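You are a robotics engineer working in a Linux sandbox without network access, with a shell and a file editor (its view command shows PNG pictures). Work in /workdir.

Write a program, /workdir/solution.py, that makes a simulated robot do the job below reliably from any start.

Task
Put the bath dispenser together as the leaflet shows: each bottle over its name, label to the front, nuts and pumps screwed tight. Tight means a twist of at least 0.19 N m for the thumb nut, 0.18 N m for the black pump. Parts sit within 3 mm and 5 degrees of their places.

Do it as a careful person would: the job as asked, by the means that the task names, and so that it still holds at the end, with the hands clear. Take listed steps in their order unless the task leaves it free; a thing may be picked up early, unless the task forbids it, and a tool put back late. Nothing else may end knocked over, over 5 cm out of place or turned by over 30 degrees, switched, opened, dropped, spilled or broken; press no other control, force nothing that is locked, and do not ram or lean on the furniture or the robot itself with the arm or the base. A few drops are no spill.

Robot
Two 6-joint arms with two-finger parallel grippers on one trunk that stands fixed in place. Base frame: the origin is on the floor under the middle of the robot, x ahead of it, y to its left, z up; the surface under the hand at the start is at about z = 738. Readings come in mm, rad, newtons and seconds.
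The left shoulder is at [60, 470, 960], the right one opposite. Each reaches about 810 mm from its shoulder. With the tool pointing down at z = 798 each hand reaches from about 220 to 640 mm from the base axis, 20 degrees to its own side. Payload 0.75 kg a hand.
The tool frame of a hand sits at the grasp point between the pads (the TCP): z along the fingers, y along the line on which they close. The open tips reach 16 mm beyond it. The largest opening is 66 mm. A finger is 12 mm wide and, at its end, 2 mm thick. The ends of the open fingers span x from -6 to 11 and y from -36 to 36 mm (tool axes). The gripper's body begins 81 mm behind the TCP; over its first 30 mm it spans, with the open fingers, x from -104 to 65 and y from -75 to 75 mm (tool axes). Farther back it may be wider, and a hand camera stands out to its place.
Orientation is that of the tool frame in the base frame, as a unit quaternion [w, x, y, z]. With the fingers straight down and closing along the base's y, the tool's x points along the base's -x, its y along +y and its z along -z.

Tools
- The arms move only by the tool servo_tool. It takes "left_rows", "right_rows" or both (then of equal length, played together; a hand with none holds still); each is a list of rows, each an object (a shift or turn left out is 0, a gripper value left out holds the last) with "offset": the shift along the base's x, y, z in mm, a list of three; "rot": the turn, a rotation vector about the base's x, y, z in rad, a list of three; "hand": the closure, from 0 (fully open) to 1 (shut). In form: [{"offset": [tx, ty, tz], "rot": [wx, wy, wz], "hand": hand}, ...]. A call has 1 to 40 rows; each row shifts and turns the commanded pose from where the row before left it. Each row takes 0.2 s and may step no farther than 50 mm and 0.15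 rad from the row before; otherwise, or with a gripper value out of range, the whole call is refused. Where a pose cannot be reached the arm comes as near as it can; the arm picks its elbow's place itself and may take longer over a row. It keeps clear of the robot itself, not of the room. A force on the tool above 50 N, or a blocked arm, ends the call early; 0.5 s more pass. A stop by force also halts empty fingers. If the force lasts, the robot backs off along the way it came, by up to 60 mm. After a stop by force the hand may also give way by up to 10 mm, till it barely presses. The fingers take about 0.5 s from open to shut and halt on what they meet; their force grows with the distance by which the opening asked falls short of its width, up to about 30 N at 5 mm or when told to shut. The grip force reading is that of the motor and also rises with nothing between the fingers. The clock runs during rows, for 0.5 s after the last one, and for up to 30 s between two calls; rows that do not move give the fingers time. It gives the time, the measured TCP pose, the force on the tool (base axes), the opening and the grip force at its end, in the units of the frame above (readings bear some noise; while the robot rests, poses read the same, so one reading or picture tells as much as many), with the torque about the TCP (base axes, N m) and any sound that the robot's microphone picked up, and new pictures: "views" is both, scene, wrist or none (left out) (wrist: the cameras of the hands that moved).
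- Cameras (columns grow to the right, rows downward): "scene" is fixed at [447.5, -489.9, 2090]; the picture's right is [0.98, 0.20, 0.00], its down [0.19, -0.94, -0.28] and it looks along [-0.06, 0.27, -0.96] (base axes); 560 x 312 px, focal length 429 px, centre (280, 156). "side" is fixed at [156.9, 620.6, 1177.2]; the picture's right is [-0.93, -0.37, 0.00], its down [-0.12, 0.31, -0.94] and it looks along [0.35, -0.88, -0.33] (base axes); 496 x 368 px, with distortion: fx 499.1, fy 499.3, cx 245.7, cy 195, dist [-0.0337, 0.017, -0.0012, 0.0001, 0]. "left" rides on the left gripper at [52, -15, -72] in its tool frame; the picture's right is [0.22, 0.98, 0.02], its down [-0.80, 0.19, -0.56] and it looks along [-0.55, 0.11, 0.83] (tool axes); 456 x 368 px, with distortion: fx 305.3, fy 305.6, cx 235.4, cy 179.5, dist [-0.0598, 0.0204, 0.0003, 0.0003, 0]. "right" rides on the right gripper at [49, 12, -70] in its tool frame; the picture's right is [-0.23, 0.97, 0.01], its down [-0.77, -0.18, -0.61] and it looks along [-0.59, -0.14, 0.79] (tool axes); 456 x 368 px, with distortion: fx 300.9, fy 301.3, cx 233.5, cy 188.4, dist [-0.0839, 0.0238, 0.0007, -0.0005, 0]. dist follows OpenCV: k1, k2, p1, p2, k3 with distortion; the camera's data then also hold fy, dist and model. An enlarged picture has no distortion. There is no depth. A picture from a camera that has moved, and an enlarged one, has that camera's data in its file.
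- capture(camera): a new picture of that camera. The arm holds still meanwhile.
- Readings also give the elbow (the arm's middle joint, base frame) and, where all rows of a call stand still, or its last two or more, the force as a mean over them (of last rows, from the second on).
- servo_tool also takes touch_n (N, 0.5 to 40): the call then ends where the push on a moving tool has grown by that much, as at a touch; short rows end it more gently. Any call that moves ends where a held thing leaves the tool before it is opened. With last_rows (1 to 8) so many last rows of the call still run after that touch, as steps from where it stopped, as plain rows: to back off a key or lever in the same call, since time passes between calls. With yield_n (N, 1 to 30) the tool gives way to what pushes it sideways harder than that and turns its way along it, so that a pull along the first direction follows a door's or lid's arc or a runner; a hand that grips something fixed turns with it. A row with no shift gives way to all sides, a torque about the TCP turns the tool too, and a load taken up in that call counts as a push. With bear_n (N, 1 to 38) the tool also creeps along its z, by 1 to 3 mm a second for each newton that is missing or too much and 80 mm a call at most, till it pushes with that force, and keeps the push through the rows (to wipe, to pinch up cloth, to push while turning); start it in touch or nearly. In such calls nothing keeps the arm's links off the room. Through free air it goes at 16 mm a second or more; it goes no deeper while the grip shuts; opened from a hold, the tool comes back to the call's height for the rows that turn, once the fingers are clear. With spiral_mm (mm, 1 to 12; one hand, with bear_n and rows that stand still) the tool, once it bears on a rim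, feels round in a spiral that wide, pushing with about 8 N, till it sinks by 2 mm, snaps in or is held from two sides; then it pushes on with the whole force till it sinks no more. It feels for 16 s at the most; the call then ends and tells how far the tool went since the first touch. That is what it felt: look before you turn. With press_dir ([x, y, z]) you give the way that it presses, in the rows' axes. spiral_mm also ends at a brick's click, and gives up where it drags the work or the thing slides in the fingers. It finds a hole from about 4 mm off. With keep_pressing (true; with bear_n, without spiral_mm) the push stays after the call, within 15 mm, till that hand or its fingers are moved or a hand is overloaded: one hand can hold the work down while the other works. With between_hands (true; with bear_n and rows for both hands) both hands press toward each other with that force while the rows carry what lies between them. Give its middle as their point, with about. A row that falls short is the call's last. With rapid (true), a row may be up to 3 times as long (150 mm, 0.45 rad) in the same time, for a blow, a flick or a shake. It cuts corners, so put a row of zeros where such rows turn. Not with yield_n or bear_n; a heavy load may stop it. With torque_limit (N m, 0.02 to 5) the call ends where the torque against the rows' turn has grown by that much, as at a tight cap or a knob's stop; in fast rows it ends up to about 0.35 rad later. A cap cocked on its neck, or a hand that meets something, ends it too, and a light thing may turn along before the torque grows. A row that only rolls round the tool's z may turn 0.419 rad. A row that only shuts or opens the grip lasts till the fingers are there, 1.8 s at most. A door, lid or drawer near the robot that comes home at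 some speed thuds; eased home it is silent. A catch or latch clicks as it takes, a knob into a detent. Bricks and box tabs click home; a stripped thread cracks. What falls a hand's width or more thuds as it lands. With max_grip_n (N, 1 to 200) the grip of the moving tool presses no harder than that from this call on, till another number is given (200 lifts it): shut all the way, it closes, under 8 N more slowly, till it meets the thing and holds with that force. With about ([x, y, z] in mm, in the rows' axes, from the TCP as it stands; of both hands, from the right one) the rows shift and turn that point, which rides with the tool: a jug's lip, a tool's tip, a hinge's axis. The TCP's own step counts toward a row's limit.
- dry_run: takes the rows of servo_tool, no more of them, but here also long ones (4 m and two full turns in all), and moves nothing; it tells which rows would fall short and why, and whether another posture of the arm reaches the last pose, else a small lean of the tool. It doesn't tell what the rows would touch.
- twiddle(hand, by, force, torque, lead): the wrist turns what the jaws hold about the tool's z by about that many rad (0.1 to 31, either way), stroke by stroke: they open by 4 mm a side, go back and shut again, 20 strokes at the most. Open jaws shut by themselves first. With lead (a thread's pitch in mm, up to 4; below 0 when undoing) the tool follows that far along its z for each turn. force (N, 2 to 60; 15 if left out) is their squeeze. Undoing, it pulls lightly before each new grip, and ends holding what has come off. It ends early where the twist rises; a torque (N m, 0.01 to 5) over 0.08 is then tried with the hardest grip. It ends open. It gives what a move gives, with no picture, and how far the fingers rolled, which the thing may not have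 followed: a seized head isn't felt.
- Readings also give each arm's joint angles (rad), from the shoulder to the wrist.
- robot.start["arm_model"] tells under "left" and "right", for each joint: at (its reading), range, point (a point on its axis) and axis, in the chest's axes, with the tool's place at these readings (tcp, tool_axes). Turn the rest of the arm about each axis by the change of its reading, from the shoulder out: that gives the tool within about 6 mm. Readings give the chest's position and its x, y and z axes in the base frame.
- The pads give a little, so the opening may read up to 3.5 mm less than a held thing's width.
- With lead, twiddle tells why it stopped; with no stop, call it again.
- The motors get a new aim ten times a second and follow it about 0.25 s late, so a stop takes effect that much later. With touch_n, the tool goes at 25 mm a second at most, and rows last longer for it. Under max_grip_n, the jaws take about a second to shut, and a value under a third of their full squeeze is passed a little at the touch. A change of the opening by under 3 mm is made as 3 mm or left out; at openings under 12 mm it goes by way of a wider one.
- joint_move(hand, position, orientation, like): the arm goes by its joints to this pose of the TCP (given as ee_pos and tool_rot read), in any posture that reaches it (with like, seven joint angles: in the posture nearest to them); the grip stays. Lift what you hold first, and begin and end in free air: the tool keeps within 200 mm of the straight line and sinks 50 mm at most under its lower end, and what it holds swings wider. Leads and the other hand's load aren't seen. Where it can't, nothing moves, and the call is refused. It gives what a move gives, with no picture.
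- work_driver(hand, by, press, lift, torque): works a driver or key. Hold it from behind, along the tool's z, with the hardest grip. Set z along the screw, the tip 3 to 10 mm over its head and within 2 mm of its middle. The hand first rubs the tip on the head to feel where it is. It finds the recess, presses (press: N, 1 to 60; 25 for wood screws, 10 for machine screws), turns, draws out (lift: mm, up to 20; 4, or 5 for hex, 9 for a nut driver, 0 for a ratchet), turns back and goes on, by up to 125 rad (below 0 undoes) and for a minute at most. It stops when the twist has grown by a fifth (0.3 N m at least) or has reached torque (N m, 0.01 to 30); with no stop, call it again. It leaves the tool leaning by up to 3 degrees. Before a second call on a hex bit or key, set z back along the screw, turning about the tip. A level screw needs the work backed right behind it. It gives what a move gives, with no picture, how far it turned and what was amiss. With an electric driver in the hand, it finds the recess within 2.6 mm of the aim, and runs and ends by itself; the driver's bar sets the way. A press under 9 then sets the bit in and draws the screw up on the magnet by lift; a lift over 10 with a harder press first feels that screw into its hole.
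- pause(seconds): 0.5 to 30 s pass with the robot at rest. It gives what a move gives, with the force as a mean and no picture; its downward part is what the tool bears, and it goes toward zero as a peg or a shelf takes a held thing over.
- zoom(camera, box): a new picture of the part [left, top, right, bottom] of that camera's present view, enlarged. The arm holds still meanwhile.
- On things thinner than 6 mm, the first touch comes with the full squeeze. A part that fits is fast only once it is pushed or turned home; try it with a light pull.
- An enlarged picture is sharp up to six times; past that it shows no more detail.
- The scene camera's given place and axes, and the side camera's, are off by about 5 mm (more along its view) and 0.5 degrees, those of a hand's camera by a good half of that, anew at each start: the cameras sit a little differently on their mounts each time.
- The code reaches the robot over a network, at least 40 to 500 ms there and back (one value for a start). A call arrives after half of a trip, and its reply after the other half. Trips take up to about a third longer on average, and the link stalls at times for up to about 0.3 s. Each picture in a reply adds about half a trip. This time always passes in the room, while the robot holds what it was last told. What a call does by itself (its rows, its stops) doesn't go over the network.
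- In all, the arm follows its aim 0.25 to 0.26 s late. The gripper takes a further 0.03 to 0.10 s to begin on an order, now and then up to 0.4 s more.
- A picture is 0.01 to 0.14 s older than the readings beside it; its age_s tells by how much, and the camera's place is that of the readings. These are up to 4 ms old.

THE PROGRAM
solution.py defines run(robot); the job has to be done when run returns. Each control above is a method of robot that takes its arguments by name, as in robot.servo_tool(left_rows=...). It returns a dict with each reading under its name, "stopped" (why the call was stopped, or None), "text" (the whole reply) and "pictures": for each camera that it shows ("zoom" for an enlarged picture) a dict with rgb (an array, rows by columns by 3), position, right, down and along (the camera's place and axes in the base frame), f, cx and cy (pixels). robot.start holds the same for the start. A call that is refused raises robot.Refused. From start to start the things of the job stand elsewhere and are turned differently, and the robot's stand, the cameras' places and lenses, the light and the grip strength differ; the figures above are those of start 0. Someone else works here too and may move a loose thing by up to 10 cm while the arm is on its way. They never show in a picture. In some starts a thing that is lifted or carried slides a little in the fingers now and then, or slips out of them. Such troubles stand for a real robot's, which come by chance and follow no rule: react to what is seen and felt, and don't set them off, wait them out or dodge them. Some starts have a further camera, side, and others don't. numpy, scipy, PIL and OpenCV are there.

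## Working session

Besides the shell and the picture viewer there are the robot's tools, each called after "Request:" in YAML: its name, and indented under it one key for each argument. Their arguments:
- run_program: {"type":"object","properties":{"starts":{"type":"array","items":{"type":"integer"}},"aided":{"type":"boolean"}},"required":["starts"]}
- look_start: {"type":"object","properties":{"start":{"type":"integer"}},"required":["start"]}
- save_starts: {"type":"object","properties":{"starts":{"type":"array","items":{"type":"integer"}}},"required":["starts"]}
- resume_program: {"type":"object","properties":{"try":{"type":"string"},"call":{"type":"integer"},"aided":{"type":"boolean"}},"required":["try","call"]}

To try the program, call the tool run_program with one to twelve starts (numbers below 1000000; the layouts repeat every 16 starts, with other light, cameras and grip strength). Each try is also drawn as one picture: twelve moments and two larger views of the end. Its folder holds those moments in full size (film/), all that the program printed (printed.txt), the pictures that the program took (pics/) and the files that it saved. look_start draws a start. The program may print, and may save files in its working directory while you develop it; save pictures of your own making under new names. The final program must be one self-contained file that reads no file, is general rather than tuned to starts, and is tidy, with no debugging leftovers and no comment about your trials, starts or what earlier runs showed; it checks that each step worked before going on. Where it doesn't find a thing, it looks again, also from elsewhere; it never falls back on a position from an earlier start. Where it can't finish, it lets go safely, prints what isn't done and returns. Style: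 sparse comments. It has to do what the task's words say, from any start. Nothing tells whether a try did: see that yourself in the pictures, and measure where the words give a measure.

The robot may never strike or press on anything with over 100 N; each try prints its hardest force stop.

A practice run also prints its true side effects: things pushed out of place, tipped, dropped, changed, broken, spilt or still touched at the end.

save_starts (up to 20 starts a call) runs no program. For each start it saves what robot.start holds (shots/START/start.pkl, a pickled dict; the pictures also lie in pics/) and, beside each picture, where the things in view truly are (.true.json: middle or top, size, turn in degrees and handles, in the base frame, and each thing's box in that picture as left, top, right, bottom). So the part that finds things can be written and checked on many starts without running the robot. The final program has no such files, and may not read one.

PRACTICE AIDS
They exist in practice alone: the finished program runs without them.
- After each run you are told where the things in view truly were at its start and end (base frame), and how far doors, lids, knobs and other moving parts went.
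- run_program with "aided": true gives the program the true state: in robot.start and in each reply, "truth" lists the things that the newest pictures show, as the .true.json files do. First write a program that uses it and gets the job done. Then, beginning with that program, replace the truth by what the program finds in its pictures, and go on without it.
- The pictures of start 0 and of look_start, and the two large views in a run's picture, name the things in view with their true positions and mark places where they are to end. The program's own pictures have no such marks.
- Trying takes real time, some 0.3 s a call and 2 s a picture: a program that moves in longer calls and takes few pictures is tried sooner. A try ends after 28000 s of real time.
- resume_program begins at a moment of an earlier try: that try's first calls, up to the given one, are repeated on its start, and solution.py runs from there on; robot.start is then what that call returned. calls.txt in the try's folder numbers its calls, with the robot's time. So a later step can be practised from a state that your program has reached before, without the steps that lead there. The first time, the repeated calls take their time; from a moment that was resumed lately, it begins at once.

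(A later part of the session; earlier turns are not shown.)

```bash
cd /workdir && cat src/g_plan.py src/h_cell.py
```

```text
# ---------------------------------------------------------------- planning

LIFT = dict(bottle=38, plate=36, nut=20, pump=110)
DETOUR = dict(bottle=0.5, plate=1.2, nut=0.5, pump=0.8)
BACK_OFF, MARGINS, TABLE_EDGE = 45, (8, 5, 2.5), 210
TRUNK_FRONT, TRUNK_TOP = 185, 845
LEANS = np.radians(np.arange(-50, 51, 5))
AROUND = np.radians(np.arange(0, 360, 15))
GRID, STEPS = 25, np.array([step for step in itertools.product((-1, 0, 1), repeat=3) if any(step)])


def upright(thing):
    return tilt_of(thing.T) < 0.12


class Grasp:
    """A tool pose in a part's frame, with the lowest corner of the fingertips at the given spot."""

    def __init__(self, part, spot, yaw, lean, width, side=0.0, cost=0.0, in_hole=False, drags=False):
        R = tool_axes(yaw, lean, side)
        middle = part.scale * np.array(spot) + Z * (3 * np.cos(lean) + 5.5 * abs(np.sin(lean)))
        self.T = pose(middle - R @ (PAD_X, 0, TIP - 3), R)
        self.width, self.lean, self.in_hole, self.exact = width * part.scale, lean, in_hole, not (in_hole or side)
        self.opening = min(OPEN, self.width + 16)
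        self.lift = 0 if drags else LIFT[part.kind] * part.scale
        self.cost = cost + 2 * lean ** 2 + 0.5 * max(-lean, 0) + 4 * abs(side)

    def spares(self, part):
        """Whether the fingers pass a pump's spout."""
        if part.kind != 'pump':
            return True
        T = part.T @ self.T
        shut, spread = [apply(T, fingers(width, np.linspace(0, 0.8, 12)).reshape(-1, 3))
                        for width in (self.width - 2, self.opening - 2)]
        swept = np.concatenate([shut] + [spread + (backed_off(T, by) - T)[:3, 3] for by in (12, 24, 36)])
        return Thing('spout', part.T, part.scale).distance(swept).min() > 1.5


def round_grasp(part, yaw, lean):
    low, width = (5, 25) if part.kind == 'nut' else (6, 32)
    return Grasp(part, (0, 0, low - 4 * abs(lean)), yaw, lean, width)


def lying_grasp(part, yaw, lean):
    z, width = dict(bottle=(62, 50), nut=(10, 25), pump=(9, 32))[part.kind]
    grasp = Grasp(part, (0, 0, 0), yaw, lean, width)
    grasp.T[:3, 3] = Z * z * part.scale - grasp.T[:3, :3] @ (PAD_X, 0, TIP - 2.5 - 5 * np.sin(lean) ** 4)
    grasp.cost = 4 * wrap(lean, PI / 4) ** 2 + 0.6 * np.cos(lean) ** 2
    return grasp


def plate_grasps(plate, lean, raised):
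    """By its sides near the middle, or at one end with a finger in the hole."""
    sides, low, steep = (0, -0.13, 0.13) if raised else (0,), -5 if raised else 0.5, max(abs(lean) - 0.45, 0)
    spots = [(x, 0) for x in (0, -16, 16, -26, 26, 36, -44, 44)] + [(-36, by * side) for side in sides for by in (1, 2)]
    return ([[Grasp(plate, (x * np.cos(yaw), 0, low), yaw, lean, 44, side, abs(x) / 120 + 1.8 * (side != 0)) for yaw in (0, PI)]
             for x, side in dict.fromkeys(spots)]
            + [[Grasp(plate, (x, 5 * np.sin(lean) * np.sin(yaw), max(low, 8 * steep - 5)), yaw, lean, 56, side,
                      2 + 12 * steep ** 2, in_hole=True)]
               for x, yaw, side in itertools.product((-111, 111), (-PI / 2, PI / 2), sides) if steep < 0.3])


def grasps(part, raised=False):
    """Families of grasps that the part's symmetry makes alike."""
    if part.kind == 'plate':
        return [family for lean in LEANS for family in plate_grasps(part, lean, raised)]
    yaws = np.radians(np.arange(0, 360, 5))
    if tilt_of(part.T) > 0.6:
        leans = np.radians(np.outer((1, -1), (0, 20, 35, 45, 55, 65, 78, 90, 102, 115, 125, 135, 145, 160, 179))).flat
        if part.kind == 'bottle':
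            return [[lying_grasp(part, yaw, lean)] for lean in leans for yaw in AROUND[::6]]
        return [[lying_grasp(part, yaw, lean) for yaw in yaws] for lean in leans]
    if part.kind == 'bottle':
        return ([[Grasp(part, (0, 0, 82), yaw, lean, 50)] for yaw in AROUND[::6] for lean in np.r_[LEANS, 0.96, 1.05, 1.13]]
                + [[Grasp(part, (0, 0, 112), yaw, lean, 23, cost=3)] for yaw in AROUND for lean in np.r_[LEANS, 0.96, 1.05]])
    return [[round_grasp(part, yaw, lean) for yaw in yaws] for lean in LEANS]


def backed_off(T, by=BACK_OFF):
    way = Z - T[:3, 2]
    return shifted(T, way * by / way[2])


Way = collections.namedtuple('Way', 'cost arm grasp end family')


class Planner:
    """Keeps the arms clear of the things on the table."""

    def __init__(self):
        self.things, self.table, self.arms = [], Calibration.ROUGH_TABLE, {}
        self.margin, self.farthest = MARGINS[0], 600.0

    def every(self, kind):
        return [t for t in self.things if t.kind == kind]

    def besides(self, *things):
        return [t for t in self.things if t not in things]

    def room(self, body, things):
        """Least distance of some balls from the table, the trunk, the things and the leaflet that leans behind them."""
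        x, _, z, radius = body.T
        gaps = z - self.table, np.maximum(x - TRUNK_FRONT, z - TRUNK_TOP), self.farthest + 25 + 0.6 * (z - self.table) - x
        least = np.min(gaps - radius)
        for thing in things:
            near = norm(body[:, :3] - thing.place) < (260 if thing.kind != 'nut' else 90)
            if near.any():
                least = min(least, (thing.distance(body[near, :3]) - body[near, 3]).min())
        return least

    def room_with_load(self, arm, q):
        body = arm.body(q, arm.width)
        if arm.held:
            load = arm.held.at(arm.kin.tool(q) @ arm.grip).surface()
            body = np.r_[body, np.c_[load, np.zeros(len(load))]]
        return self.room(body, self.besides(arm.held))

    def clearance(self, arm, T, opening, things):
        q = arm.solve(T, 0.06)
        if q is None:
            return -1.0
        body = arm.body(q, opening)
        body[:, 2] = np.maximum(body[:, 2], self.table + 5)
        body[:, 3] += (self.margin - 2) * (body[:, 3] > 0)
        return self.room(body, things) - 2

    def ease(self, arm, grasp, part, at):
        """How well the arm can take the part from this pose, or leave it there; 0 if it cannot."""
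        T, others = at @ grasp.T, self.besides(part)
        if T[2, 2] > -0.4 or abs(T[2, 1]) > 0.6:
            return 0.0
        lifted, backed = shifted(T, Z * grasp.lift), backed_off(T)
        if any(arm.solve(p, 0.06) is None for p in (lifted, T, backed)) or not grasp.spares(part.at(at)):
            return 0.0
        if part.kind != 'plate' and apply(T, fingers(grasp.opening))[..., 2].min() < self.table - 2:
            return 0.0
        least = 8.0
        for tool, opening, rise in [(between(T, backed, s), grasp.opening, 0) for s in (0, 0.4, 1)] + [
                (T, grasp.width + 6, 0), (lifted, grasp.width + 6, grasp.lift)]:
            itself = [] if grasp.in_hole else [part.at(shifted(at, Z * rise))]
            least = min(least, self.clearance(arm, tool, opening, others))
            if least <= 0 or self.clearance(arm, tool, opening, itself) <= 0:
                return 0.0
        q = arm.solve(T)
        return 50 + least - abs(q[5]) - 4 * abs(q[3]) - 60 * abs(T[2, 1])

    def best_way(self, arm, family, part, at):
        ease, grasp = max(((self.ease(arm, grasp, part, at), grasp) for grasp in family), key=lambda pair: pair[0])
        return grasp if ease > 0 else None

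    def ways(self, part, start, end, families):
        """Arms and grasps that carry the part, the cheapest first, each with the pose in which it then ends."""
        def cost(family, arm):
            return family[0].cost + 3 * min(arm.strain(start @ grasp.T, part.at(start)) for grasp in family[:2])

        for family, arm in sorted(itertools.product(families, self.arms.values()), key=lambda pair: cost(*pair)):
            last = self.best_way(arm, family, part, end)
            first = last and (last if start is end else self.best_way(arm, family, part, start))
            if first:
                yield Way(cost(family, arm), arm, first, end @ last.T @ inv(first.T), family)

    def usable(self, part, T, families, count):
        return [way.family for way in itertools.islice(self.ways(part, T, T, families), count)]

    def elbow_room(self, part):
        """The widest of the margins with which the part can be taken, or 0."""
        for self.margin in MARGINS:
            if self.usable(part, part.T, grasps(part), 1):
                return self.margin
        return 0

    def hemmed_in(self, part, other, T):
        """Whether the part would be harder to take with the other one at T."""
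        now, before = self.elbow_room(part), other.T
        other.T = T
        later, other.T = self.elbow_room(part), before
        return later < now

    def free_spots(self, part, R):
        """Poses on the table for the part turned as R, well apart and in reach of both arms."""
        spots = np.array([[x, y, 0] for x in range(275, 441, 15) for y in range(-210, 211, 15)])
        model = part.resting(R, self.table)
        points = model.surface()
        points = (spots[:, None] + points[::len(points) // 30]).reshape(-1, 3)
        room = np.min([t.distance(points) for t in self.besides(part)] + [points[:, 0] - TABLE_EDGE], 0)
        room = room.reshape(len(spots), -1).min(1)
        far = np.max([norm((spots - arm.kin.shoulder)[:, :2]) for arm in self.arms.values()], 0)
        chosen = []
        for i in np.argsort(np.maximum(far, 560) - 2 * np.minimum(room, 70)):
            if room[i] > 28 and all(norm(spots[i] - other) > 60 for other in chosen):
                chosen.append(spots[i])
        return [shifted(model.T, spot) for spot in chosen[:5]]

    def spread_out(self, part, R, step):
        spots = [self.free_spots(part, rot(Z * yaw) @ R) for yaw in AROUND[::step]]
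        return [T for row in itertools.zip_longest(*spots) for T in row if T is not None]

    def stopovers(self, part):
        """Poses in which a part can be left standing to be taken anew, the best first."""
        if part.kind != 'pump':
            return self.spread_out(part, np.eye(3), dict(bottle=2, plate=1, nut=24)[part.kind])
        necks = [pose(t.point(Z * PUMP_SET)) for t in self.every('bottle')]
        return [T for T in necks if all(t is part or norm(T[:3, 3] - t.place) > 30 for t in self.every('pump'))]

    def next_leg(self, part, goal):
        """The next leg of a part's way to its goal; with no goal, or if it has fallen, to where it can stand."""
        families = grasps(part, part.place[2] > self.table + 9)
        for self.margin in MARGINS:
            plans = self.plans(part, families, goal) if goal is not None and upright(part) else self.rightings(part, families)
            if not plans and part.kind == 'plate':
                plans = self.drags(part, families)
            if plans:
                return min(plans, key=lambda plan: plan[0])[1]
        raise Failed(f'the {part.kind} is out of reach')

    def way(self, part, start, end, families):
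        return next(self.ways(part, start, end, families), None)

    def plans(self, part, families, goal):
        """Costs and first legs of ways to the goal, straight or by a stopover."""
        straight, detour = self.way(part, part.T, goal, [f for f in families if f[0].exact]), DETOUR[part.kind]
        plans = [(straight.cost, straight)] if straight else []
        if straight and straight.cost < detour:
            return plans
        firsts = self.usable(part, part.T, families, 20)
        lasts = self.usable(part, goal, [f for f in grasps(part) if f[0].exact], 30)
        for rank, spot in enumerate(self.stopovers(part)):
            first = self.way(part, part.T, spot, firsts)
            last = first and self.way(part, first.end, goal, lasts)
            if last:
                turn = norm(rotvec(last.end @ inv(first.end))) + norm(rotvec(part.T @ inv(first.end)))
                plans.append((detour + 0.4 * first.cost + last.cost + 0.02 * turn + 0.002 * rank, first))
            if len(plans) > 24:
                break
        return plans

    def rightings(self, part, families):
        """Costs and first legs of ways that stand the part up, if need be after laying it down another way."""
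        def legs(start, spots, count):
            usable = self.usable(part, start, families, 40) if count > 2 else families
            ways = filter(None, (self.way(part, start, spot, usable) for spot in spots))
            return [(way.cost + 0.004 * rank + 0.3 * abs(way.arm.kin.joints(way.end @ way.grasp.T)[3]), way)
                    for rank, way in enumerate(itertools.islice(ways, count))]

        spots = self.stopovers(part)
        plans = legs(part.T, spots, 24)
        if plans or part.kind == 'plate' or upright(part):
            return plans
        up = heading(part.T[2])
        on_side = rot(-Y * PI / 2) @ rot(Z * (wrap(up, PI / 2) * (part.kind == 'bottle') - up))
        for cost, first in legs(part.T, self.spread_out(part, on_side, 1), 24):
            plans += [(cost + more + 0.3 * abs(last.arm.kin.joints(first.end @ last.grasp.T)[3]), first)
                      for more, last in legs(first.end, spots, 2)]
        return plans or legs(part.T, self.spread_out(part, part.T[:3, :3], 6), 8)

    def drags(self, plate, families):
        """Costs and legs of short pulls by one end that bring the plate within reach."""
        rest, raised, plans = self.every('rest')[0], plate.place[2] > self.table + 9, []
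        ends = [[Grasp(plate, (-x * np.cos(yaw), 0, -2 if raised else 0.5), yaw, lean, 44, side, drags=True)]
                for x, yaw, lean, side in itertools.product((100, 124), (0, PI), LEANS, (0, -0.15, 0.15) if raised else (0,))]
        ends = self.usable(plate, plate.T, ends, 20)
        for shift, swivel in itertools.product(range(-96, 97, 12), (0, -0.1, 0.1, -0.2, 0.2)):
            moved = plate.at(turned(plate.T, Z * swivel, plate.place) @ pose(X * shift))
            if (not raised or abs(rest.local(moved.place)[0]) < 42) and all(
                    t.distance(moved.surface()).min() > 6 for t in self.besides(plate, rest)):
                first = self.way(plate, plate.T, moved.T, ends)
                last = first and self.way(plate, moved.T, moved.T, families)
                if last:
                    plans.append((0.4 * first.cost + last.cost + 0.01 * abs(shift) + 2 * abs(swivel), first))
        return plans

    def sweeps(self, part):
        """Arms, leans and falling runs of tool yaws along which a seated part can be turned."""
        others, centre, found, self.margin = self.besides(part), pose(part.place), [], MARGINS[0]
        for lean, arm in itertools.product(np.radians([0, 8, 15, 20, 25, 30, 35, 40]), self.arms.values()):
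            def fits(yaw):
                grasp = round_grasp(part, yaw, lean)
                T = centre @ grasp.T
                return (norm(arm.wrist(T)) < REACH - 7 and arm.solve(backed_off(T)) is not None
                        and self.clearance(arm, T, grasp.opening - 4, others) > 0)

            yaws = heading(part.place - arm.kin.shoulder) + np.radians(np.arange(165, -166, -5))
            runs = [list(run) for good, run in itertools.groupby(yaws, fits) if good]
            found += [(arm, lean, np.array(run)) for run in runs if len(run) > 7]
        return found

    def next_stroke(self, part, sweeps, last_arm):
        """The longest and most upright of the sweeps, begun where the fingers pass the spout."""
        best = 0, None
        for arm, lean, yaws in sweeps:
            for first, yaw in enumerate(yaws[:-3]):
                worth = (min(len(yaws) - first, 44) + 0.01 * len(yaws)) * (1 - lean) * (1 + 0.6 * (arm is last_arm))
                if worth > best[0] and round_grasp(part, yaw - yaw_of(part.T), lean).spares(part):
                    best = worth, (arm, lean, yaws[first:])
        if best[1] is None:
            raise Failed(f'the {part.kind} cannot be turned')
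        return best[1]

    def crossing(self, arm, a, b):
        """Joint angles from a to b that swing round the shoulder and keep a load upright where they can."""
        plain = np.linspace(a, b, int(np.abs((b - a) * (2, 2, 1.5, 1, 1, 0.6)).max() / 0.07) + 2)
        if arm.held is None:
            return list(plain)
        A, B = arm.kin.tool(a), arm.kin.tool(b)
        u, v = A[:3, 3] - arm.kin.shoulder, B[:3, 3] - arm.kin.shoulder
        reach, path = max(norm(arm.wrist(A)), norm(arm.wrist(B)), 570), []
        for s in np.linspace(0, 1, len(plain)):
            T = arm.midway(a, b, s)
            out = level(heading(u) + s * (heading(v) - heading(u))) * ((1 - s) * norm(u[:2]) + s * norm(v[:2]))
            T[:2, 3] = (arm.kin.shoulder + out)[:2]
            path.append(arm.solve(arm.pulled_in(T, reach), -0.05))
        if any(q is None for q in path) or np.abs(np.diff(path, axis=0)).max() > 0.4:
            return list(plain)
        return path

    def haul(self, arm):
        """The shortest free shift over the table that brings a heavy load to where the shoulder can lift it."""
        best = arm.strain(arm.T), 0 * Z
        for aside in 0, -0.4, 0.4, -0.8, 0.8:
            for length in range(10, 240, 10):
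                shift = -length * level(arm.q[0] + aside)
                T = shifted(arm.T, shift + 10 * Z)
                if arm.solve(T, 0.06) is None or self.room_with_load(arm, arm.solve(T)) < 7:
                    break
                best = min(best, (arm.strain(T) + 0.001 * length, shift), key=lambda pair: pair[0])
        return best[1]

    def low_route(self, arm, goal):
        """Joint angles that carry a load low over the table, round things rather than over them, or None."""
        start, last = arm.kin.tool(arm.q), arm.kin.joints(goal)
        shift = (goal - start)[:3, 3]
        end, height = np.round(shift / GRID), arm.held.surface()[:, 2].min() - self.table
        if tilt_of(goal @ inv(start)) > 0.3 or not end[:2].any():
            return None

        @functools.lru_cache(None)
        def state(*cell):
            gone, ahead = norm(cell[:2]), norm(end[:2] - cell[:2])
            share = np.clip(1.2 * gone / (gone + ahead) - 0.1, 0, 1)
            T = arm.midway(arm.q, last, share)
            T[:3, 3] = start[:3, 3] + GRID * np.array(cell) + share * (shift - GRID * end)
            q = arm.solve(T, 0.03 if gone and ahead else -0.05)
            return q, -1 if q is None else self.room_with_load(arm, q), arm.strain(T)

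        def passable(a, b):
            (p, *_), (q, room, strain) = state(*a), state(*b)
            at_an_end = a[:2] == b[:2] and a[:2] in ((0, 0), tuple(end[:2]))
            return (room > (1 if at_an_end else 15) and np.abs(q - p)[3] < 0.5
                    and (q[1] >= p[1] or strain <= arm.strain(start))
                    and (at_an_end or min(state(*a)[1], state(*np.add(a, b) / 2)[1]) > 15))

        queue, seen = [(0.0, 0.0, [(0, 0, 0)] * 2)], set()
        while queue and len(seen) < 700:
            _, cost, cells = heapq.heappop(queue)
            cell = cells[-1]
            if cell in seen or not passable(*cells[-2:]):
                continue
            if cell == tuple(end):
                return [state(*c)[0] for a, b in zip(cells, cells[1:]) for c in (np.add(a, b) / 2, b)]
            seen.add(cell)
            toll = 1 + (height + GRID * cell[2]) / 40 + max(28 - state(*cell)[1], 0) / 4
            for step in STEPS:
                to, total = cell + step, cost + toll * norm(step * (1, 1, 0.5))
                if to[2] >= min(end[2], 0):
                    estimate = (2 + min(height, height + shift[2]) / 40) * norm(end - to)
                    heapq.heappush(queue, (total + estimate, total, cells + [tuple(to)]))
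        return None

    def route(self, arm, goal):
        """Joint angles up, across and down to a pose, no higher than need be."""
        def room(q):
            return self.room_with_load(arm, q)

        start, best = arm.kin.tool(arm.q), (0, None)
        slack = min(room(arm.q), room(arm.kin.joints(goal)), 4) - 3
        heights = np.r_[np.arange(min(start[2, 3], goal[2, 3]), self.table + 380, 25), self.table + 380]
        for within_reach, height in itertools.product((arm.pulled_in, arm.leaned_in), heights):
            a, b = [within_reach(shifted(T, Z * rise), max(norm(arm.wrist(T)) - 0.3 * rise, 570))
                    for T in (start, goal) for rise in [max(height - T[2, 3], 0)]]
            up, down = arm.line(start, a), arm.line(b, goal)
            across = arm.eased(self.crossing(arm, up[-1], arm.kin.joints(b)))
            if all(within_limits(q, -0.05) and room(q) > slack for q in up + down):
                least = min(map(room, across))
                if least > best[0]:
                    best = least, up + across + down
                if least > 22:
                    break
        if best[1] is None:
            raise Failed('no free way for the arm')
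        return best[1]
# ---------------------------------------------------------------- looking and handling

# bearing and radius of the wrist, height, lean, side lean and turn of the tool
SURVEY = [(0.0, 330, 1000, 0, 0, 0.9), (0.1, 520, 960, 0, 0, 2.0), (0.6, 560, 955, -0.3, 0, 2.6),
          (1.0, 420, 990, 0, 0.35, 1.3), (1.05, 540, 955, 0.4, 0, 0.7), (0.7, 330, 955, 0.5, 0, 0),
          (0.75, 520, 1010, 0, -0.35, 0), (1.1, 520, 955, 0.3, 0, -0.5), (0.9, 560, 955, 0, 0, -1.4),
          (0.5, 540, 965, -0.3, 0, -2.6), (0.35, 440, 955, 0, 0.35, -1.7), (0.2, 330, 960, 0.35, -0.3, -0.7)]


class Cell(Planner):
    def __init__(self, robot):
        super().__init__()
        self.robot, self.scene = robot, View(robot.start['pictures']['scene'])
        self.arms = {name: Arm(self, name) for name in ('left', 'right')}

    def area(self):
        grid = np.meshgrid(np.arange(215, 800, 15), np.arange(-600, 540, 15), self.table + np.array([0, 160]))
        return np.stack(grid, -1).reshape(-1, 3)

    def park(self, arm):
        """Swings the arm out to where it hides the least of the table."""
        def shown(q):
            view = View(self.robot.start['pictures']['scene'])
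            view.cover_balls(arm.bulk(q))
            return view.shows(self.area()).mean() - 0.05 * abs(q[0]) + 0.05 * q[1]

        rest = max((np.array([-out * arm.side, lift, 1.5 - lift, 0, 1.5, 0])
                    for out in (1.2, 1.55, 1.85) for lift in (-0.1, -0.5)), key=shown)
        if np.abs(arm.q - rest).max() > 0.15:
            arm.go(self.route(arm, arm.kin.tool(rest)), 1.5)

    def travel(self, arm, T):
        for other in self.arms.values():
            if other is not arm:
                self.park(other)
        path = arm.held and self.low_route(arm, T)
        trace('LOW', path and len(path)) if arm.held else 0  #D
        arm.go(path or self.route(arm, T), 0.6 if arm.held else 1.0)

    def scene_part(self, box):
        view = View(self.robot.zoom(camera='scene', box=box.tolist())['pictures']['zoom'])
        view.T = self.scene.T
        for arm in self.arms.values():
            view.cover_balls(arm.bulk(arm.q))
        return view

    def from_above(self, points):
        return self.scene_part(self.scene.box_around(points, 25))

    def overview(self):
        for arm in self.arms.values():
            self.park(arm)
        size = np.array(self.scene.valid.shape[::-1])
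        tile = size / min(6, self.scene.depth(np.array([500, -50, self.table])) / self.scene.f)
        uv = self.scene.pixels(self.area())[self.scene.shows(self.area())]
        corners = np.clip(uv.min(0) + np.unique((uv - uv.min(0)) // (tile - 3), axis=0) * (tile - 3), 0, size - tile)
        return stitched([self.scene_part(np.r_[corner, np.minimum(corner + tile, size)]) for corner in corners])

    def view_of(self, thing, points, facing):
        """A hand picture of some points of a thing, as nearly from the given side as can be, or None."""
        others, middle, best = self.besides(thing), points.mean(0), (0.15, None, None)
        nearest = np.clip(np.ptp(points, axis=0).max(), 180, 270)
        for arm, distance, aside, above in itertools.product(
                self.arms.values(), nearest + np.array([0, 70, 150]), np.linspace(-1.2, 1.2, 9), (0.6, 0.8, 1.0, 1.2)):
            way = level(heading(facing) + aside) * np.cos(above) + Z * np.sin(above)
            worth = way @ unit(facing) * (nearest / distance) ** 0.5
            R = tool_axes(heading(-way), PI / 2 - above - 0.6)
            R = rot(aligning(R @ arm.lens[:3, 2], -unit(way - 0.12 * Z))) @ R
            eye = middle + distance * way
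            T = pose(eye - R @ arm.lens[:3, 3], R)
            if worth > best[0] and arm.solve(T, 0.06) is not None and self.room(arm.body(arm.solve(T), OPEN), self.things) > 30:
                worth *= (1 - np.any([t.hides(points, eye, 1) for t in others], 0).mean()) ** 4
                best = max(best, (worth, arm, T), key=lambda option: option[0])
        _, arm, T = best
        if arm is None:
            return None
        self.travel(arm, T)
        arm.open()
        return arm.picture(points, 25)

    def calibrate(self):
        """Looks at the table from many postures; returns the hands' pictures."""
        calibration, views = Calibration(self.overview(), self.arms), []
        for arm in self.arms.values():
            matched = 0
            for bearing, radius, z, lean, side, turn in SURVEY:
                R = tool_axes((bearing - turn) * arm.side, lean, side * arm.side)
                spot = arm.kin.shoulder + level(bearing * arm.side) * radius + R[:, 2] * HAND
                arm.go(self.crossing(arm, arm.q, arm.kin.joints(pose(np.r_[spot[:2], z], R))), 1.4)
                arm.send([{}])
                views.append(arm.picture())
                matched += calibration.add(views[-1])
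            self.park(arm)
            if matched < 6:
                raise Failed(f'the {arm.name} arm could not be calibrated')
        calibration.solve()
        self.scene.T, self.table = calibration.scene, calibration.table
        for view in views:
            view.T = self.arms[view.name].kin.camera(view.q, view.given)
        return views
```

```bash
cd /workdir && cat src/a_geom.py src/c_shapes.py src/d_vision.py src/e_find.py
```

```text
"""Assembles the bath dispenser: bottles, locking plate, thumb nuts, pumps.

Lengths are in mm and angles in rad; poses are 4x4 matrices in the base frame.
"""
import collections
import contextlib
import copy
import functools
import heapq
import itertools

import cv2
import numpy as np
from scipy.spatial.transform import Rotation

X, Y, Z = np.eye(3)
PI = np.pi


class Failed(Exception):
    """A step did not work."""


# ---------------------------------------------------------------- geometry

def norm(v):
    return np.linalg.norm(v, axis=-1)


def unit(v):
    return v / np.maximum(norm(v), 1e-9)[..., None]


def wrap(angle, period=2 * PI):
    return (angle + period / 2) % period - period / 2


def heading(v):
    return np.arctan2(v[1], v[0])


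def level(angle):
    return np.stack([np.cos(angle), np.sin(angle), np.zeros_like(angle)], -1)


def rot(vector):
    return cv2.Rodrigues(np.asarray(vector, float))[0]


def rotvec(R):
    return Rotation.from_matrix(R[:3, :3]).as_rotvec()


def pose(p=(0, 0, 0), R=np.eye(3)):
    T = np.eye(4)
    T[:3, :3], T[:3, 3] = R, p
    return T


def inv(T):
    return pose(-T[:3, :3].T @ T[:3, 3], T[:3, :3].T)


def apply(T, points):
    return np.asarray(points, float) @ T[:3, :3].T + T[:3, 3]


def shifted(T, by):
    return pose(T[:3, 3] + by, T[:3, :3])


def turned(T, vector, about):
    R = rot(vector)
    return pose(about - R @ about, R) @ T


def aligning(a, b):
    """Rotation vector that takes direction a to direction b."""
    axis = np.cross(a, b)
    return unit(axis) * np.arctan2(norm(axis), a @ b)


def yaw_of(T):
    return heading(T[:3, 0])


def twist_of(T):
    """The share of a turn that is about the vertical."""
    return np.arctan2(T[1, 0] - T[0, 1], T[0, 0] + T[1, 1])


def tilt_of(T):
    return np.arccos(np.clip(T[2, 2], -1, 1))


def tool_axes(yaw, lean=0.0, side=0.0):
    """Fingers down, then leaned so that they point along yaw; side leans them across it."""
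    return rot(Z * yaw) @ rot(-Y * lean) @ rot(X * side) @ np.diag([-1.0, 1, -1])


# ---------------------------------------------------------------- kinematics

UPPER_ARM = np.array([59.55, 0, 300])
FOREARM, HAND = 300.0, 199.8
BEND = np.arctan2(UPPER_ARM[0], UPPER_ARM[2])
FLANGE = np.array([[0, 0, 1], [0, 1, 0], [-1, 0, 0.0]])
Q_MIN = np.array([-2.0, -1.2, 0.42, -2.0, 0.2, -2.98])
Q_MAX = np.array([2.0, 1.17, 2.75, 2.0, 2.12, 2.98])


def chain(q):
    """Tool pose, elbow and wrist relative to the shoulder."""
    waist = rot(Z * q[0])
    elbow = waist @ rot(Y * q[1]) @ UPPER_ARM
    R = waist @ rot(Y * (q[1] + q[2] - PI / 2))
    wrist = elbow + R[:, 0] * FOREARM
    R = R @ rot(X * q[3]) @ rot(Y * q[4]) @ rot(X * q[5])
    return pose(wrist + R[:, 0] * HAND, R @ FLANGE), elbow, wrist


def unchain(T):
    """Joint angles for a tool pose relative to the shoulder; too far gives a straight arm."""
    wrist = T[:3, 3] - T[:3, 2] * HAND
    upper = norm(UPPER_ARM)
    fold = np.arccos(np.clip((wrist @ wrist - upper ** 2 - FOREARM ** 2) / (2 * upper * FOREARM), -1, 1))
    lift = (np.arctan2(norm(wrist[:2]), wrist[2]) - BEND
            - np.arctan2(FOREARM * np.sin(fold), upper + FOREARM * np.cos(fold)))
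    M = (rot(Z * heading(wrist)) @ rot(Y * (lift + fold + BEND - PI / 2))).T @ T[:3, :3] @ FLANGE.T
    return np.array([heading(wrist), lift, fold + BEND, np.arctan2(M[1, 0], -M[2, 0]),
                     np.arccos(np.clip(M[0, 0], -1, 1)), np.arctan2(M[0, 1], M[0, 2])])


def within_limits(q, margin=0.0):
    return bool(np.all(q > Q_MIN + margin) and np.all(q < Q_MAX - margin))


class Kinematics:
    """Maps motor readings to true poses. The errors: joint zeros, base tilt and shift, sag, camera mount."""
    SPREAD = np.r_[0.03, 0.01, 0.015, 0.05, 0.03, 0.03, 0.008, 0.008, 1.5, 1.5, 1.5, 0.003, 0.003,
                   3, 3, 3, 0.005, 0.005, 0.005]
    LENS = np.array([50.0, 0, -70])

    def __init__(self, shoulder, errors=np.zeros(19)):
        e = errors * self.SPREAD
        self.shoulder, self.errors, self.zeros, self.sag = shoulder, errors, e[:6], e[11:13]
        self.base = turned(pose(shoulder + e[8:11]), np.r_[e[6:8], 0], shoulder - 127 * Z)
        self.mount = turned(pose(e[13:16]), e[16:19], self.LENS)

    def bent(self, q):
        pitch = q[1] + q[2] + q[4] * np.cos(q[3])
        return self.zeros + [0, self.sag[0] * np.sin(q[1] + BEND), 0, 0, self.sag[1] * np.sin(pitch), 0]

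    def tool(self, q):
        return self.base @ chain(q + self.bent(q))[0]

    def joints(self, T):
        q = unchain(inv(self.base) @ T)
        return q - self.bent(q - self.zeros)

    def as_read(self, q):
        return shifted(chain(q)[0], self.shoulder)

    def camera(self, q, given):
        return self.tool(q) @ self.mount @ inv(self.as_read(q)) @ given
# ---------------------------------------------------------------- shapes

class Shape:
    """Upright blocks and cylinders: their edges, to be seen, and their planes, to hide and to hit things."""
    SIDES = 12

    def __init__(self, spacing=2.5):
        self.spacing = spacing
        self.lines, self.marks = np.zeros((0, 4, 3)), np.zeros((0, 2))
        self.planes = np.zeros((0, self.SIDES + 2, 4))

    def edge(self, points, along, face, other, sharp, rounding):
        self.lines = np.r_[self.lines, np.stack(np.broadcast_arrays(points, along, face, other), 1)]
        self.marks = np.r_[self.marks, np.tile([sharp and not rounding, rounding], (len(points), 1))]

    def spaced(self, a, b):
        n = max(1, int(round(norm(b - a) / self.spacing)))
        return a + (np.arange(n)[:, None] + 0.5) / n * (b - a)

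    def solid(self, at, reach, low, high):
        normals = np.r_[level(np.arange(self.SIDES) * 2 * PI / self.SIDES), [Z, -Z]]
        offsets = normals @ at + np.r_[reach(normals[:-2]), high, -low]
        self.planes = np.r_[self.planes, np.c_[normals, -offsets][None]]

    def block(self, length, width, low, high, at=(0, 0), rounding=0.0, hollow=False):
        at, half = np.r_[at, 0], np.array([length / 2, width / 2, 0])
        inner = half - rounding * (X + Y)
        for out in X, Y, -X, -Y:
            along = np.cross(Z, out)
            a, b = at + (out - along) * inner, at + (out + along) * inner
            self.edge(self.spaced(a, b) + (high - rounding) * Z, along, Z, Z if hollow else out, True, rounding)
            if not hollow:
                self.edge(self.spaced(a, b) + (low + rounding) * Z, along, -Z, out, True, rounding)
                self.edge(b + self.spaced((low + rounding) * Z, (high - rounding) * Z), Z, out, along, True, rounding)
        if not hollow:
            self.solid(at, lambda n: np.abs(n) @ inner + 0.7 * rounding, low + 0.3 * rounding, high - 0.3 * rounding)
        return self

    def cylinder(self, radius, low, high, at=(0, 0), rounding=0.0, hollow=False):
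        at, n = np.r_[at, 0], max(12, int(2 * PI * radius / self.spacing))
        out = level(np.arange(n) * 2 * PI / n)
        self.edge(at + out * (radius - rounding) + (high - rounding) * Z, np.cross(Z, out),
                  Z, Z if hollow else out, True, rounding)
        if not hollow:
            self.edge(at + out * radius + low * Z, np.cross(Z, out), -Z, out, True, 0)
            for way in Z, -Z:
                self.edge(at + self.spaced(low * Z, (high - rounding) * Z), way, 0 * Z, 0 * Z, False, radius)
            self.solid(at, lambda n: np.full(len(n), 0.965 * radius - 0.2 * rounding), low, high - 0.3 * rounding)
        return self

    def sticker(self, width, low, high, y):
        corners = np.array([[-width / 2, y, low], [width / 2, y, low], [width / 2, y, high], [-width / 2, y, high]])
        for a, b in zip(corners, np.roll(corners, 1, 0)):
            self.edge(self.spaced(a, b), unit(b - a), -Y, -Y, True, 0)
        return self

    def outline(self, eye):
        """Points of the edges that face the eye, and their directions."""
        points, along, face, other = self.lines.transpose(1, 0, 2)
        ray = eye - points
        a, b = (face * ray).sum(1) > 0, (other * ray).sum(1) >= 0
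        use = (a != b) | (a & (self.marks[:, 0] > 0))
        out = unit(np.cross(along[use], ray[use]))
        out *= np.where((out * (face + other)[use]).sum(1) < 0, -1, 1)[:, None]
        return points[use] + out * self.marks[use, 1:], along[use]

    def hides(self, points, eye, margin):
        start = self.planes[..., :3] @ points.T + self.planes[..., 3:] - margin
        slope = self.planes[..., :3] @ (eye - points).T + 1e-9
        t = -start / slope
        return (np.where(slope < 0, t, 0).max(1) < np.where(slope > 0, t, 1).min(1)).any(0)

    def distance(self, points):
        return (self.planes[..., :3] @ points.T + self.planes[..., 3:]).max(1).min(0)


# Proportions of the parts, which all share one scale. Fronts face local -y; a pump's spout points along local x.
PITCH, STUD_X = 72.0, 122.3
SLAB_TOP, FLOOR, POST_TOP, STUD_TOP = 40.0, 14.8, 121.0, 136.0
BODY_TOP, NECK_TOP = 105.3, 133.3
REST_TOP = 12.0
NUT_SET, PUMP_SET, PUMP_HOME = 131.5, 122.7, 117.3
PLATE_THICK, NUT_TOP, BLOCK_TOP, COLLAR_TOP, PUMP_TOP, TUBE = 5.0, 16.0, 105.0, 19.0, 41.5, 88.5
LABEL_LINES = (85, 1.6, 0.45), (75, 0.8, 0.5), (65, 1.8, 1.0), (42.5, 1.3, 0.3)  # height, size, darkness


def make_shapes():
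    stand, plate = Shape().block(280, 90, 0, SLAB_TOP), Shape().block(276.5, 44, 0, PLATE_THICK)
    for x in -PITCH, 0, PITCH:
        stand.block(52.4, 52.4, FLOOR, SLAB_TOP, (x, 0), hollow=True)
        plate.cylinder(13.5, 0, PLATE_THICK, (x, 0), hollow=True)
    for x in -STUD_X, STUD_X:
        stand.cylinder(7, SLAB_TOP, POST_TOP, (x, 0)).cylinder(2.9, POST_TOP, STUD_TOP, (x, 0), rounding=0.8)
        plate.cylinder(4, 0, PLATE_THICK, (x, 0), hollow=True)
    return dict(
        stand=stand, plate=plate, block=Shape().block(230, 70, 0, BLOCK_TOP),
        rest=Shape(1.5).block(11, 56, -12, 0, (-51.5, 0)).block(11, 56, -12, 0, (51.5, 0)).block(92, 17, -12, -6),
        bottle=Shape(2).block(50, 50, -0.5, BODY_TOP, rounding=6).cylinder(11.6, BODY_TOP, NECK_TOP)
        .cylinder(7.4, 0, NECK_TOP, hollow=True).sticker(40.4, 35.5, 96.5, -25.3),
        nut=Shape(1.2).cylinder(12.7, 4.5, NUT_TOP).cylinder(7, 0, 4.5).cylinder(3.3, 0, NUT_TOP, hollow=True),
        pump=Shape(1.5).cylinder(16.1, 0, COLLAR_TOP, rounding=2.6).cylinder(13.4, 27.3, PUMP_TOP, rounding=3)
        .block(22, 7, 31, 38, (21, 0), rounding=3.4).cylinder(2.5, -TUBE, 0),
        spout=Shape().block(16, 7, 28, 40, (25, 0)))


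SHAPES = make_shapes()
WEIGHTS = dict(bottle=5.1, plate=2.65)  # N, at the most


class Thing:
    def __init__(self, kind, T, scale=1.0):
        self.kind, self.shape, self.T, self.scale = kind, SHAPES[kind], T, scale
        self.weight, self.signs, self.hue, self.noted = WEIGHTS.get(kind, 0) * scale ** 3, np.zeros(4), None, T

    def at(self, T):
        return Thing(self.kind, T, self.scale)

    @property
    def place(self):
        return self.T[:3, 3]

    def local(self, points):
        return (points - self.place) @ self.T[:3, :3] / self.scale

    def point(self, local):
        return apply(self.T, np.asarray(local, float) * self.scale)

    def outline(self, eye):
        points, along = self.shape.outline(self.local(eye))
        return self.point(points), along @ self.T[:3, :3].T

    def hides(self, points, eye, margin=-0.3):
        return self.shape.hides(self.local(points), self.local(eye), margin)

    def distance(self, points):
        return self.shape.distance(self.local(points)) * self.scale

    def surface(self):
        lines, rounding = self.shape.lines[::3], self.shape.marks[::3, 1:]
        return self.point(lines[:, 0] + unit(lines[:, 2] + lines[:, 3]) * rounding)

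    def core(self):
        """Points on and in the thing, leaving out a pump's tube."""
        points = self.surface()
        points = points[self.local(points)[:, 2] > -1]
        return np.r_[points, (points + points.mean(0)) / 2]

    def middle(self):
        return self.core().mean(0)

    def resting(self, R, z):
        """The thing turned as R, with its middle at x = y = 0 and its lowest point at z."""
        thing = self.at(pose(R=R))
        return self.at(pose(np.r_[-thing.middle()[:2], z - thing.surface()[:, 2].min()], R))
# ---------------------------------------------------------------- fitting shapes to pictures

STANDING = np.array([8, 8, 0.15, 0.0005, 0.0005, 0.15, 0])
LOOSE = np.array([8, 8, 8, 0.15, 0.15, 0.15, 0])
IN_HAND = np.array([1.5, 0.3, 1.0, 0.01, 0.05, 0.005, 0])
RISING, GROWING = np.eye(7)[2] * 3, np.eye(7)[6] * 0.02


def seen_edges(view, thing, others):
    points, along = thing.outline(view.eye)
    keep = view.shows(points)
    for other in [thing] + others:
        if keep.any():
            keep[keep] = ~other.hides(points[keep], view.eye, -0.3 if other is thing else 0.8)
    return points[keep], along[keep]


def find_edges(view, points, along, reach):
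    """For each point: the direction across its edge, how far off the seen edge lies, and a weight."""
    across = unit(np.cross(along, points - view.eye))
    pixel = np.median(view.depth(points)) / view.f
    reach = max(reach, 1.2 * pixel)
    step = max(reach / 8, 0.5 * pixel)
    n = int(2 * reach / step) + 3
    offsets = np.arange(-n, n + 1) * step
    grid = (points[:, None, None] + along[:, None, None] * np.linspace(-1.2, 1.2, 5)[:, None, None]
            + across[:, None, None] * offsets[:, None])
    profile = view.smooth_at(view.pixels(grid).reshape(len(points), -1, 2), 0.6 * step / pixel).reshape(grid.shape).mean(1)
    slope = norm(profile[:, 2:] - profile[:, :-2])
    left, middle, right = slope[:, :-2], slope[:, 1:-1], slope[:, 2:]
    worth = np.sqrt(middle) * (middle > left) * (middle >= right) * np.exp(-0.5 * (offsets[2:-2] / reach) ** 2)
    pick = np.arange(len(points)), worth.argmax(1)
    fraction = (right - left)[pick] / np.maximum(2 * (2 * middle - left - right)[pick], 1e-6)
    strength = middle[pick] * (worth[pick] > 0)
    grain = 4 * np.percentile(slope, 30) + 0.5
    return across, offsets[2:-2][pick[1]] + step * np.clip(fraction, -1, 1), strength ** 2 / (strength ** 2 + grain ** 2)


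def fit(thing, views, others, spread, pivot=None, reaches=(3, 3, 2, 1.4, 1, 0.6, 0.4)):
    """Moves a thing onto its edges in the views; spread tells how freely it shifts, turns and grows
    in the pivot's frame. Returns the share of the edge points that were found, and their number."""
    pivot = pose(thing.place) if pivot is None else pivot
    held, scale, total = inv(pivot) @ thing.T, thing.scale, np.zeros(7)
    prior = np.diag(1 / np.maximum(spread, 1e-6) ** 2)
    for reach in reaches:
        rows = []
        for view in views:
            points, along = seen_edges(view, thing, others)
            if len(points) > 5:
                across, off, weight = find_edges(view, points, along, reach)
                slopes = np.c_[across @ pivot[:3, :3], np.cross(points - pivot[:3, 3], across) @ pivot[:3, :3],
                               ((points - thing.place) * across).sum(1)]
                rows.append((slopes, off, weight))
        if not rows:
            return 0.0, 0
        slopes, off, weight = map(np.concatenate, zip(*rows))
        step = np.zeros(7)
        for _ in range(4):
            w = weight / (1 + (2 * (off - slopes @ step) / reach) ** 2) / max(reach, 0.6) ** 2
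            step = np.linalg.solve(slopes.T @ (slopes * w[:, None]) + prior, slopes.T @ (w * off) - prior @ total)
        total += step
        thing.T, thing.scale = pivot @ pose(total[:3], rot(total[3:6])) @ held, scale * (1 + total[6])
    return float(np.mean(weight * (np.abs(off - slopes @ step) < 0.7))), len(off)
# ---------------------------------------------------------------- finding things

class Finder:
    """Slides the outline of a thing, as seen from above, over the edges of a view."""
    CELL, DIRECTIONS = 2, 12
    CORNER, CELLS = np.array([200, -590]), np.array([290, 560])

    def __init__(self, view, table):
        self.view, self.channels, self.maps, self.rim = view, cv2.split(view.smooth(0.7)), {}, 0
        x, y, w, h = cv2.boundingRect(view.flattened(view.valid, self.CORNER, self.CELLS, table, self.CELL)[1].astype(np.uint8))
        low = np.maximum((x - 30, y - 30), 0)
        self.corner, self.cells = self.CORNER + self.CELL * low, np.minimum((x + w + 30, y + h + 30), self.CELLS) - low

    def edges(self, z):
        if z not in self.maps:
            size, doubled = self.cells + 2 * self.rim, 0
            for channel in self.channels:
                flat, valid = self.view.flattened(channel, self.corner - self.rim * self.CELL, size * self.CELL, z)
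                gx, gy = cv2.Sobel(flat, -1, 1, 0, scale=1 / 8), cv2.Sobel(flat, -1, 0, 1, scale=1 / 8)
                doubled += np.dstack([gx * gx - gy * gy, 2 * gx * gy])
            doubled *= (cv2.erode(valid.astype(np.uint8), np.ones((7, 7))) / (norm(doubled) + 25))[..., None]
            doubled = (blur(doubled, 1.3) - 0.7 * blur(doubled, 5))[::self.CELL, ::self.CELL]
            self.maps[z] = [(doubled @ (100 * level(2 * PI * i / self.DIRECTIONS)[:2])).round().astype(np.int8)
                            for i in range(self.DIRECTIONS)]
        return self.maps[z]

    def scores(self, thing):
        eye = thing.place + 3000 * Z
        points, along = thing.outline(eye)
        use = np.flatnonzero(~thing.hides(points, eye) & (np.abs(along[:, 2]) < 0.5))
        use = use[::len(use) // 110 + 1]
        cells = (points[use, :2] / self.CELL).round().astype(int) + self.rim
        ways = ((heading(along[use].T) / PI + 0.5) * self.DIRECTIONS).round().astype(int) % self.DIRECTIONS
        total = np.zeros(self.cells[::-1], np.int16)
        for (i, j), way, z in zip(cells, ways, 4 * (points[use, 2] / 4).round()):
            total += self.edges(z)[way][j:j + self.cells[1], i:i + self.cells[0]]
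        return total / np.float32(100 * len(use))

    def search(self, variants, count, allowed=None):
        """The best places for any of the variants (things at x = y = 0), as pairs of score and thing."""
        best, which = np.full(self.cells[::-1], -1, np.float32), np.zeros(self.cells[::-1], int)
        self.rim = int(max(norm(variant.surface()[:, :2]).max() for variant in variants) / self.CELL) + 12
        for n, variant in enumerate(variants):
            scores = self.scores(variant)
            which[scores > best] = n
            best = np.maximum(best, scores)
        self.maps.clear()
        peaks = np.argwhere(best == cv2.dilate(best, np.ones((11, 11))))
        found = []
        for j, i in sorted(peaks, key=lambda peak: -best[tuple(peak)])[:600]:
            variant = variants[which[j, i]]
            thing = variant.at(shifted(variant.T, np.r_[self.corner + self.CELL * np.array([i, j]), 0]))
            if allowed is None or allowed(thing):
                found.append((float(best[j, i]), thing))
            if len(found) == count:
                break
        return found


# In degrees: the range and step of the yaws of a standing thing; the tilts and rolls of a fallen one.
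YAWS = dict(stand=(180, 1.5), plate=(180, 1.5), block=(180, 2), bottle=(90, 6), nut=(12, 12), pump=(360, 8))
FALLS = dict(bottle=((0, 20, 45, 70, 90, 110), (0, 45)), plate=((0, 15, 25, 38), (-45, 0, 45)),
             nut=((0, 38, 90, 180), (0,)), pump=((0, 30, 60, 90, 115, 180), range(0, 360, 60)))


def standing(kind, z, scale):
    return [Thing(kind, pose(Z * z, rot(Z * yaw)), scale) for yaw in np.radians(np.arange(0, *YAWS[kind]))]


def fallen(part, z, tilt):
    yaws, axis = np.radians(np.arange(0, 360, YAWS[part.kind][1])), X if part.kind == 'plate' else Z
    rolled = [part.resting(rot(Y * np.radians(tilt)) @ rot(axis * np.radians(roll)), z) for roll in FALLS[part.kind][1]]
    return [thing.at(pose(R=rot(Z * yaw)) @ thing.T) for thing in rolled for yaw in yaws]


def nearest_views(thing, views, count=5):
    points = thing.surface()
    return sorted(views, key=lambda view: -view.shows(points).mean() / norm(view.eye - thing.place))[:count]


def overlaps(thing, others):
    return any(np.mean(a.distance(b.core()) < (1 if a.kind == 'plate' else -4)) > 0.06
               for other in others for a, b in ((thing, other), (other, thing)))


def candidates(finder, variants, count, others, views, spread, allowed=lambda thing: True):
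    """Things fitted to the overview, each with a rating, the best first."""
    rated = []
    for score, thing in finder.search(variants, count, lambda t: allowed(t) and not overlaps(t, others)):
        shares = [fit(thing, [finder.view], others, spread, reaches=(3, 2, 1.4, 1))[0]]
        if views:
            shares.append(fit(thing.at(thing.T), nearest_views(thing, views), others, spread / 10, reaches=(2, 1.4, 1))[0])
        rated.append((score + 2 * np.mean(shares), thing))
    return sorted(rated, key=lambda pair: -pair[0])


def find_rest(plate, views, others):
    """The rest, of which only the ends stick out under the plate."""
    def support(rest):
        share, count = fit(rest, views, others, STANDING / 2 + GROWING, reaches=(5, 4, 3, 2, 1.4, 1))
        return (share - 0.25) * count

    trials = itertools.product((-4, 4), np.arange(-0.6, 0.61, 0.1), (0.97, 1.07, 1.17))
    return max((Thing('rest', plate.T @ pose(Y * y, rot(Z * yaw)), scale) for y, yaw, scale in trials), key=support)


def find_all(overview, views, table):
    """The stand, the parts and what holds them: from the overview, or else from the hands' pictures."""
    things = []

    def take(count, variants, spread=STANDING, **options):
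        wanted = len(things) + count
        for view in [overview] + views:
            for rating, thing in candidates(Finder(view, table), variants, count + 5, things, views, spread, **options):
                trace('candidate', view.name, thing.kind, rating, thing.place)  #D
                if rating > (0.95 if view is overview else 1.15) and not overlaps(thing, things):
                    things.append(thing)
                if len(things) == wanted:
                    return things[-1]
        raise Failed(f'a {variants[0].kind} was not found')

    stand = take(1, sum([standing('stand', table, k) for k in np.arange(0.88, 1.13, 0.03)], []), STANDING + GROWING)
    fit(stand, [overview] + nearest_views(stand, views, 10), [], STANDING + GROWING, reaches=(2, 1.4, 1, 1))
    k = stand.scale
    take(3, standing('bottle', table, k))
    plate = take(1, standing('plate', table + REST_TOP, k), STANDING + RISING)
    block = take(1, standing('block', table, k))
    take(3, standing('pump', table + BLOCK_TOP * k, k), allowed=lambda t: np.all(np.abs(block.local(t.place)[:2]) < (95, 12)))
    things.append(find_rest(plate, [overview] + nearest_views(plate, views, 2), things))
    take(2, standing('nut', table, k))
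    return things


class Tracker:
    """Finds the whole pose of a part that may have fallen, lie or lean anyhow."""

    def __init__(self, part, others, table):
        self.part, self.others, self.table = part, others, table
        self.random = np.random.default_rng(0)

    def gap(self, thing):
        """How far the thing floats over all that could bear it, or lies in the table."""
        points = thing.surface()
        height = points[:, 2].min() - self.table
        return max(-height, min([height] + [other.distance(points).min() for other in self.others]), 0)

    def discord(self, thing, view):
        """How far the colour at a pose is from the part's own."""
        off = norm(hue_of(thing, view) - self.part.hue) - 0.08 - 0.2 * norm(self.part.hue)
        return np.clip(2 * off, 0, 0.4) * (view.name == 'scene')

    def rated(self, T, views):
        thing = self.part.at(T)
        spread = LOOSE if len(views) > 1 else LOOSE * (1, 1, 0.02, 0.3, 0.3, 1, 1)
        share, count = fit(thing, views, self.others, spread, pose(thing.middle()), (5, 4, 3, 2, 1.4, 1, 0.6))
        sunk = np.mean(np.min([other.distance(thing.core()) for other in self.others], 0) < -4)
        floating = max(self.gap(thing) - (3 if len(views) > 1 else 20), 0)
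        doubt = 0.01 * floating + max(sunk - 0.2, 0) + self.discord(thing, views[0])
        return share * count / (count + 15 * len(views)) - doubt, thing

    def best(self, poses, views):
        return sorted((self.rated(T, views) for T in poses), key=lambda pair: -pair[0])

    def leads(self, view, searched, heights):
        """Groups of poses that fit the searched part of one view at about the same spot, the likeliest first."""
        finder, found = Finder(searched, self.table), []
        for z, tilt in itertools.product(heights, FALLS[self.part.kind][0]):
            found += finder.search(fallen(self.part, self.table + z, tilt), 3, lambda t: self.discord(t, view) < 0.3)
        found = self.best([thing.T for _, thing in found], [view])
        while found and found[0][0] > 0.2:
            ray, size = unit(found[0][1].middle() - view.eye), np.ptp(self.part.core(), axis=0).max()
            near = [norm(np.cross(thing.middle() - view.eye, ray)) < 0.5 * size for _, thing in found]
            trace('lead', view.name, found[0][0], found[0][1].middle(), np.degrees(tilt_of(found[0][1].T)), sum(near))  #D
            yield [thing for _, thing in itertools.compress(found, near)][:16]
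            found = list(itertools.compress(found, np.logical_not(near)))

    def settled(self, lead, views):
        """The best pose and its rating, from guesses along the first view's line of sight and from shaking them."""
        found = self.best([shifted(t.T, by * unit(t.middle() - views[0].eye)) for t in lead for by in (-14, 0, 14)], views)
        for size in 0.5, 0.3, 0.15, 0.05:
            shaken = [shifted(turned(t.T, self.random.normal(0, size, 3) * 15 / self.radii(t) @ t.T[:3, :3].T, t.middle()),
                              self.random.normal(0, 3, 3)) for _, t in found[:4] * 5]
            found = sorted(found[:4] + self.best(shaken, views), key=lambda pair: -pair[0])
        rating, thing = found[0]
        for up in Z, -Z:
            if thing.T[:3, 2] @ up > np.cos(1.2 / self.radii(thing).max()):
                thing.T = turned(thing.T, aligning(thing.T[:3, 2], up), thing.middle())
        return rating, thing.T

    @staticmethod
    def radii(thing):
        extent = np.ptp(thing.local(thing.core()), axis=0) / 2
        return np.hypot(np.roll(extent, 1), np.roll(extent, 2))


# ---------------------------------------------------------------- reading labels and name tags

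def front_patches(thing, xs, y, zs, views, others):
    """The colours of a grid on a thing's front from each view that shows it, with the view's sharpness."""
    grid = thing.point(np.stack(np.broadcast_arrays(xs, y, zs[:, None]), -1))
    points = grid[::3, ::3].reshape(-1, 3)
    for view in views:
        facing = -unit(view.eye - points.mean(0)) @ thing.T[:3, 1]
        if facing > 0.1 and view.shows(points).all() and not any(t.hides(points, view.eye, 1).any() for t in others):
            yield sample(view.rgb, view.pixels(grid)).astype(float), min(facing * view.f / view.depth(points).mean(), 1)


def label_signs(bottle, views, others):
    """For each quarter turn: the evidence that it brings the label to the bottle's front."""
    zs, signs = np.arange(39.0, 94), np.zeros(4)
    shading = np.vander((zs - 66) / 28, 3)
    for quarter in range(4):
        face = bottle.at(bottle.T @ pose(R=rot(Z * quarter * PI / 2)))
        for patch, sharpness in front_patches(face, np.arange(-12.0, 13), -25, zs, views, others):
            profile, fits = np.log(patch.mean((1, 2)) + 5), []
            for shift in np.arange(-2, 2.1, 0.5) / max(sharpness, 0.25) ** 0.7:
                lines = sum(ink * np.exp(-0.5 * (zs - z - shift) ** 2 / (size ** 2 + 0.5 / sharpness ** 2))
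                            for z, size, ink in LABEL_LINES)
                terms = np.c_[-lines, shading]
                weights = np.linalg.lstsq(terms, profile, rcond=None)[0]
                fits.append(weights[0] / (np.std(profile - terms @ weights) + 0.008))
            trace('label', quarter, sharpness, max(fits))  #D
            signs[quarter] += max(sharpness - 0.13, 0) * np.clip(max(fits) - 3, -1.5, 2)
    return signs


def hue(colours):
    logs = np.log(np.reshape(colours, (-1, 3)) + 8)
    return np.median(logs - logs.mean(1, keepdims=True), axis=0)


def hue_of(part, view):
    if part.kind != 'bottle':
        return hue(view.colours(np.split(part.core(), 2)[1]))
    rim = level(np.arange(0, 2 * PI, 0.1))
    rim *= 21 / np.abs(rim).max(1, keepdims=True)
    return hue(view.colours(part.point(np.concatenate([rim + z * Z for z in (99, 102, 105)]))))


def assign(seen, known):
    """For each seen hue the index of the known one that it is; one may be unseen."""
    seen, known = np.array(seen), np.array(known)
    if np.isnan(seen[:, 0]).sum() > 1:
        raise Failed('the name tags cannot be read')
    return min(itertools.permutations(range(len(known))), key=lambda order: np.nansum((seen - known[list(order)]) ** 2))


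def tag_hues(stand, x, views, others):
    """The hue of a name tag against the slate, from each view that shows it."""
    patches = front_patches(stand, x + np.arange(-24.0, 25, 2), -45, np.arange(13.0, 38), views, others)
    return [hue(patch[:14]) - hue(patch[20:]) for patch, _ in patches]
```

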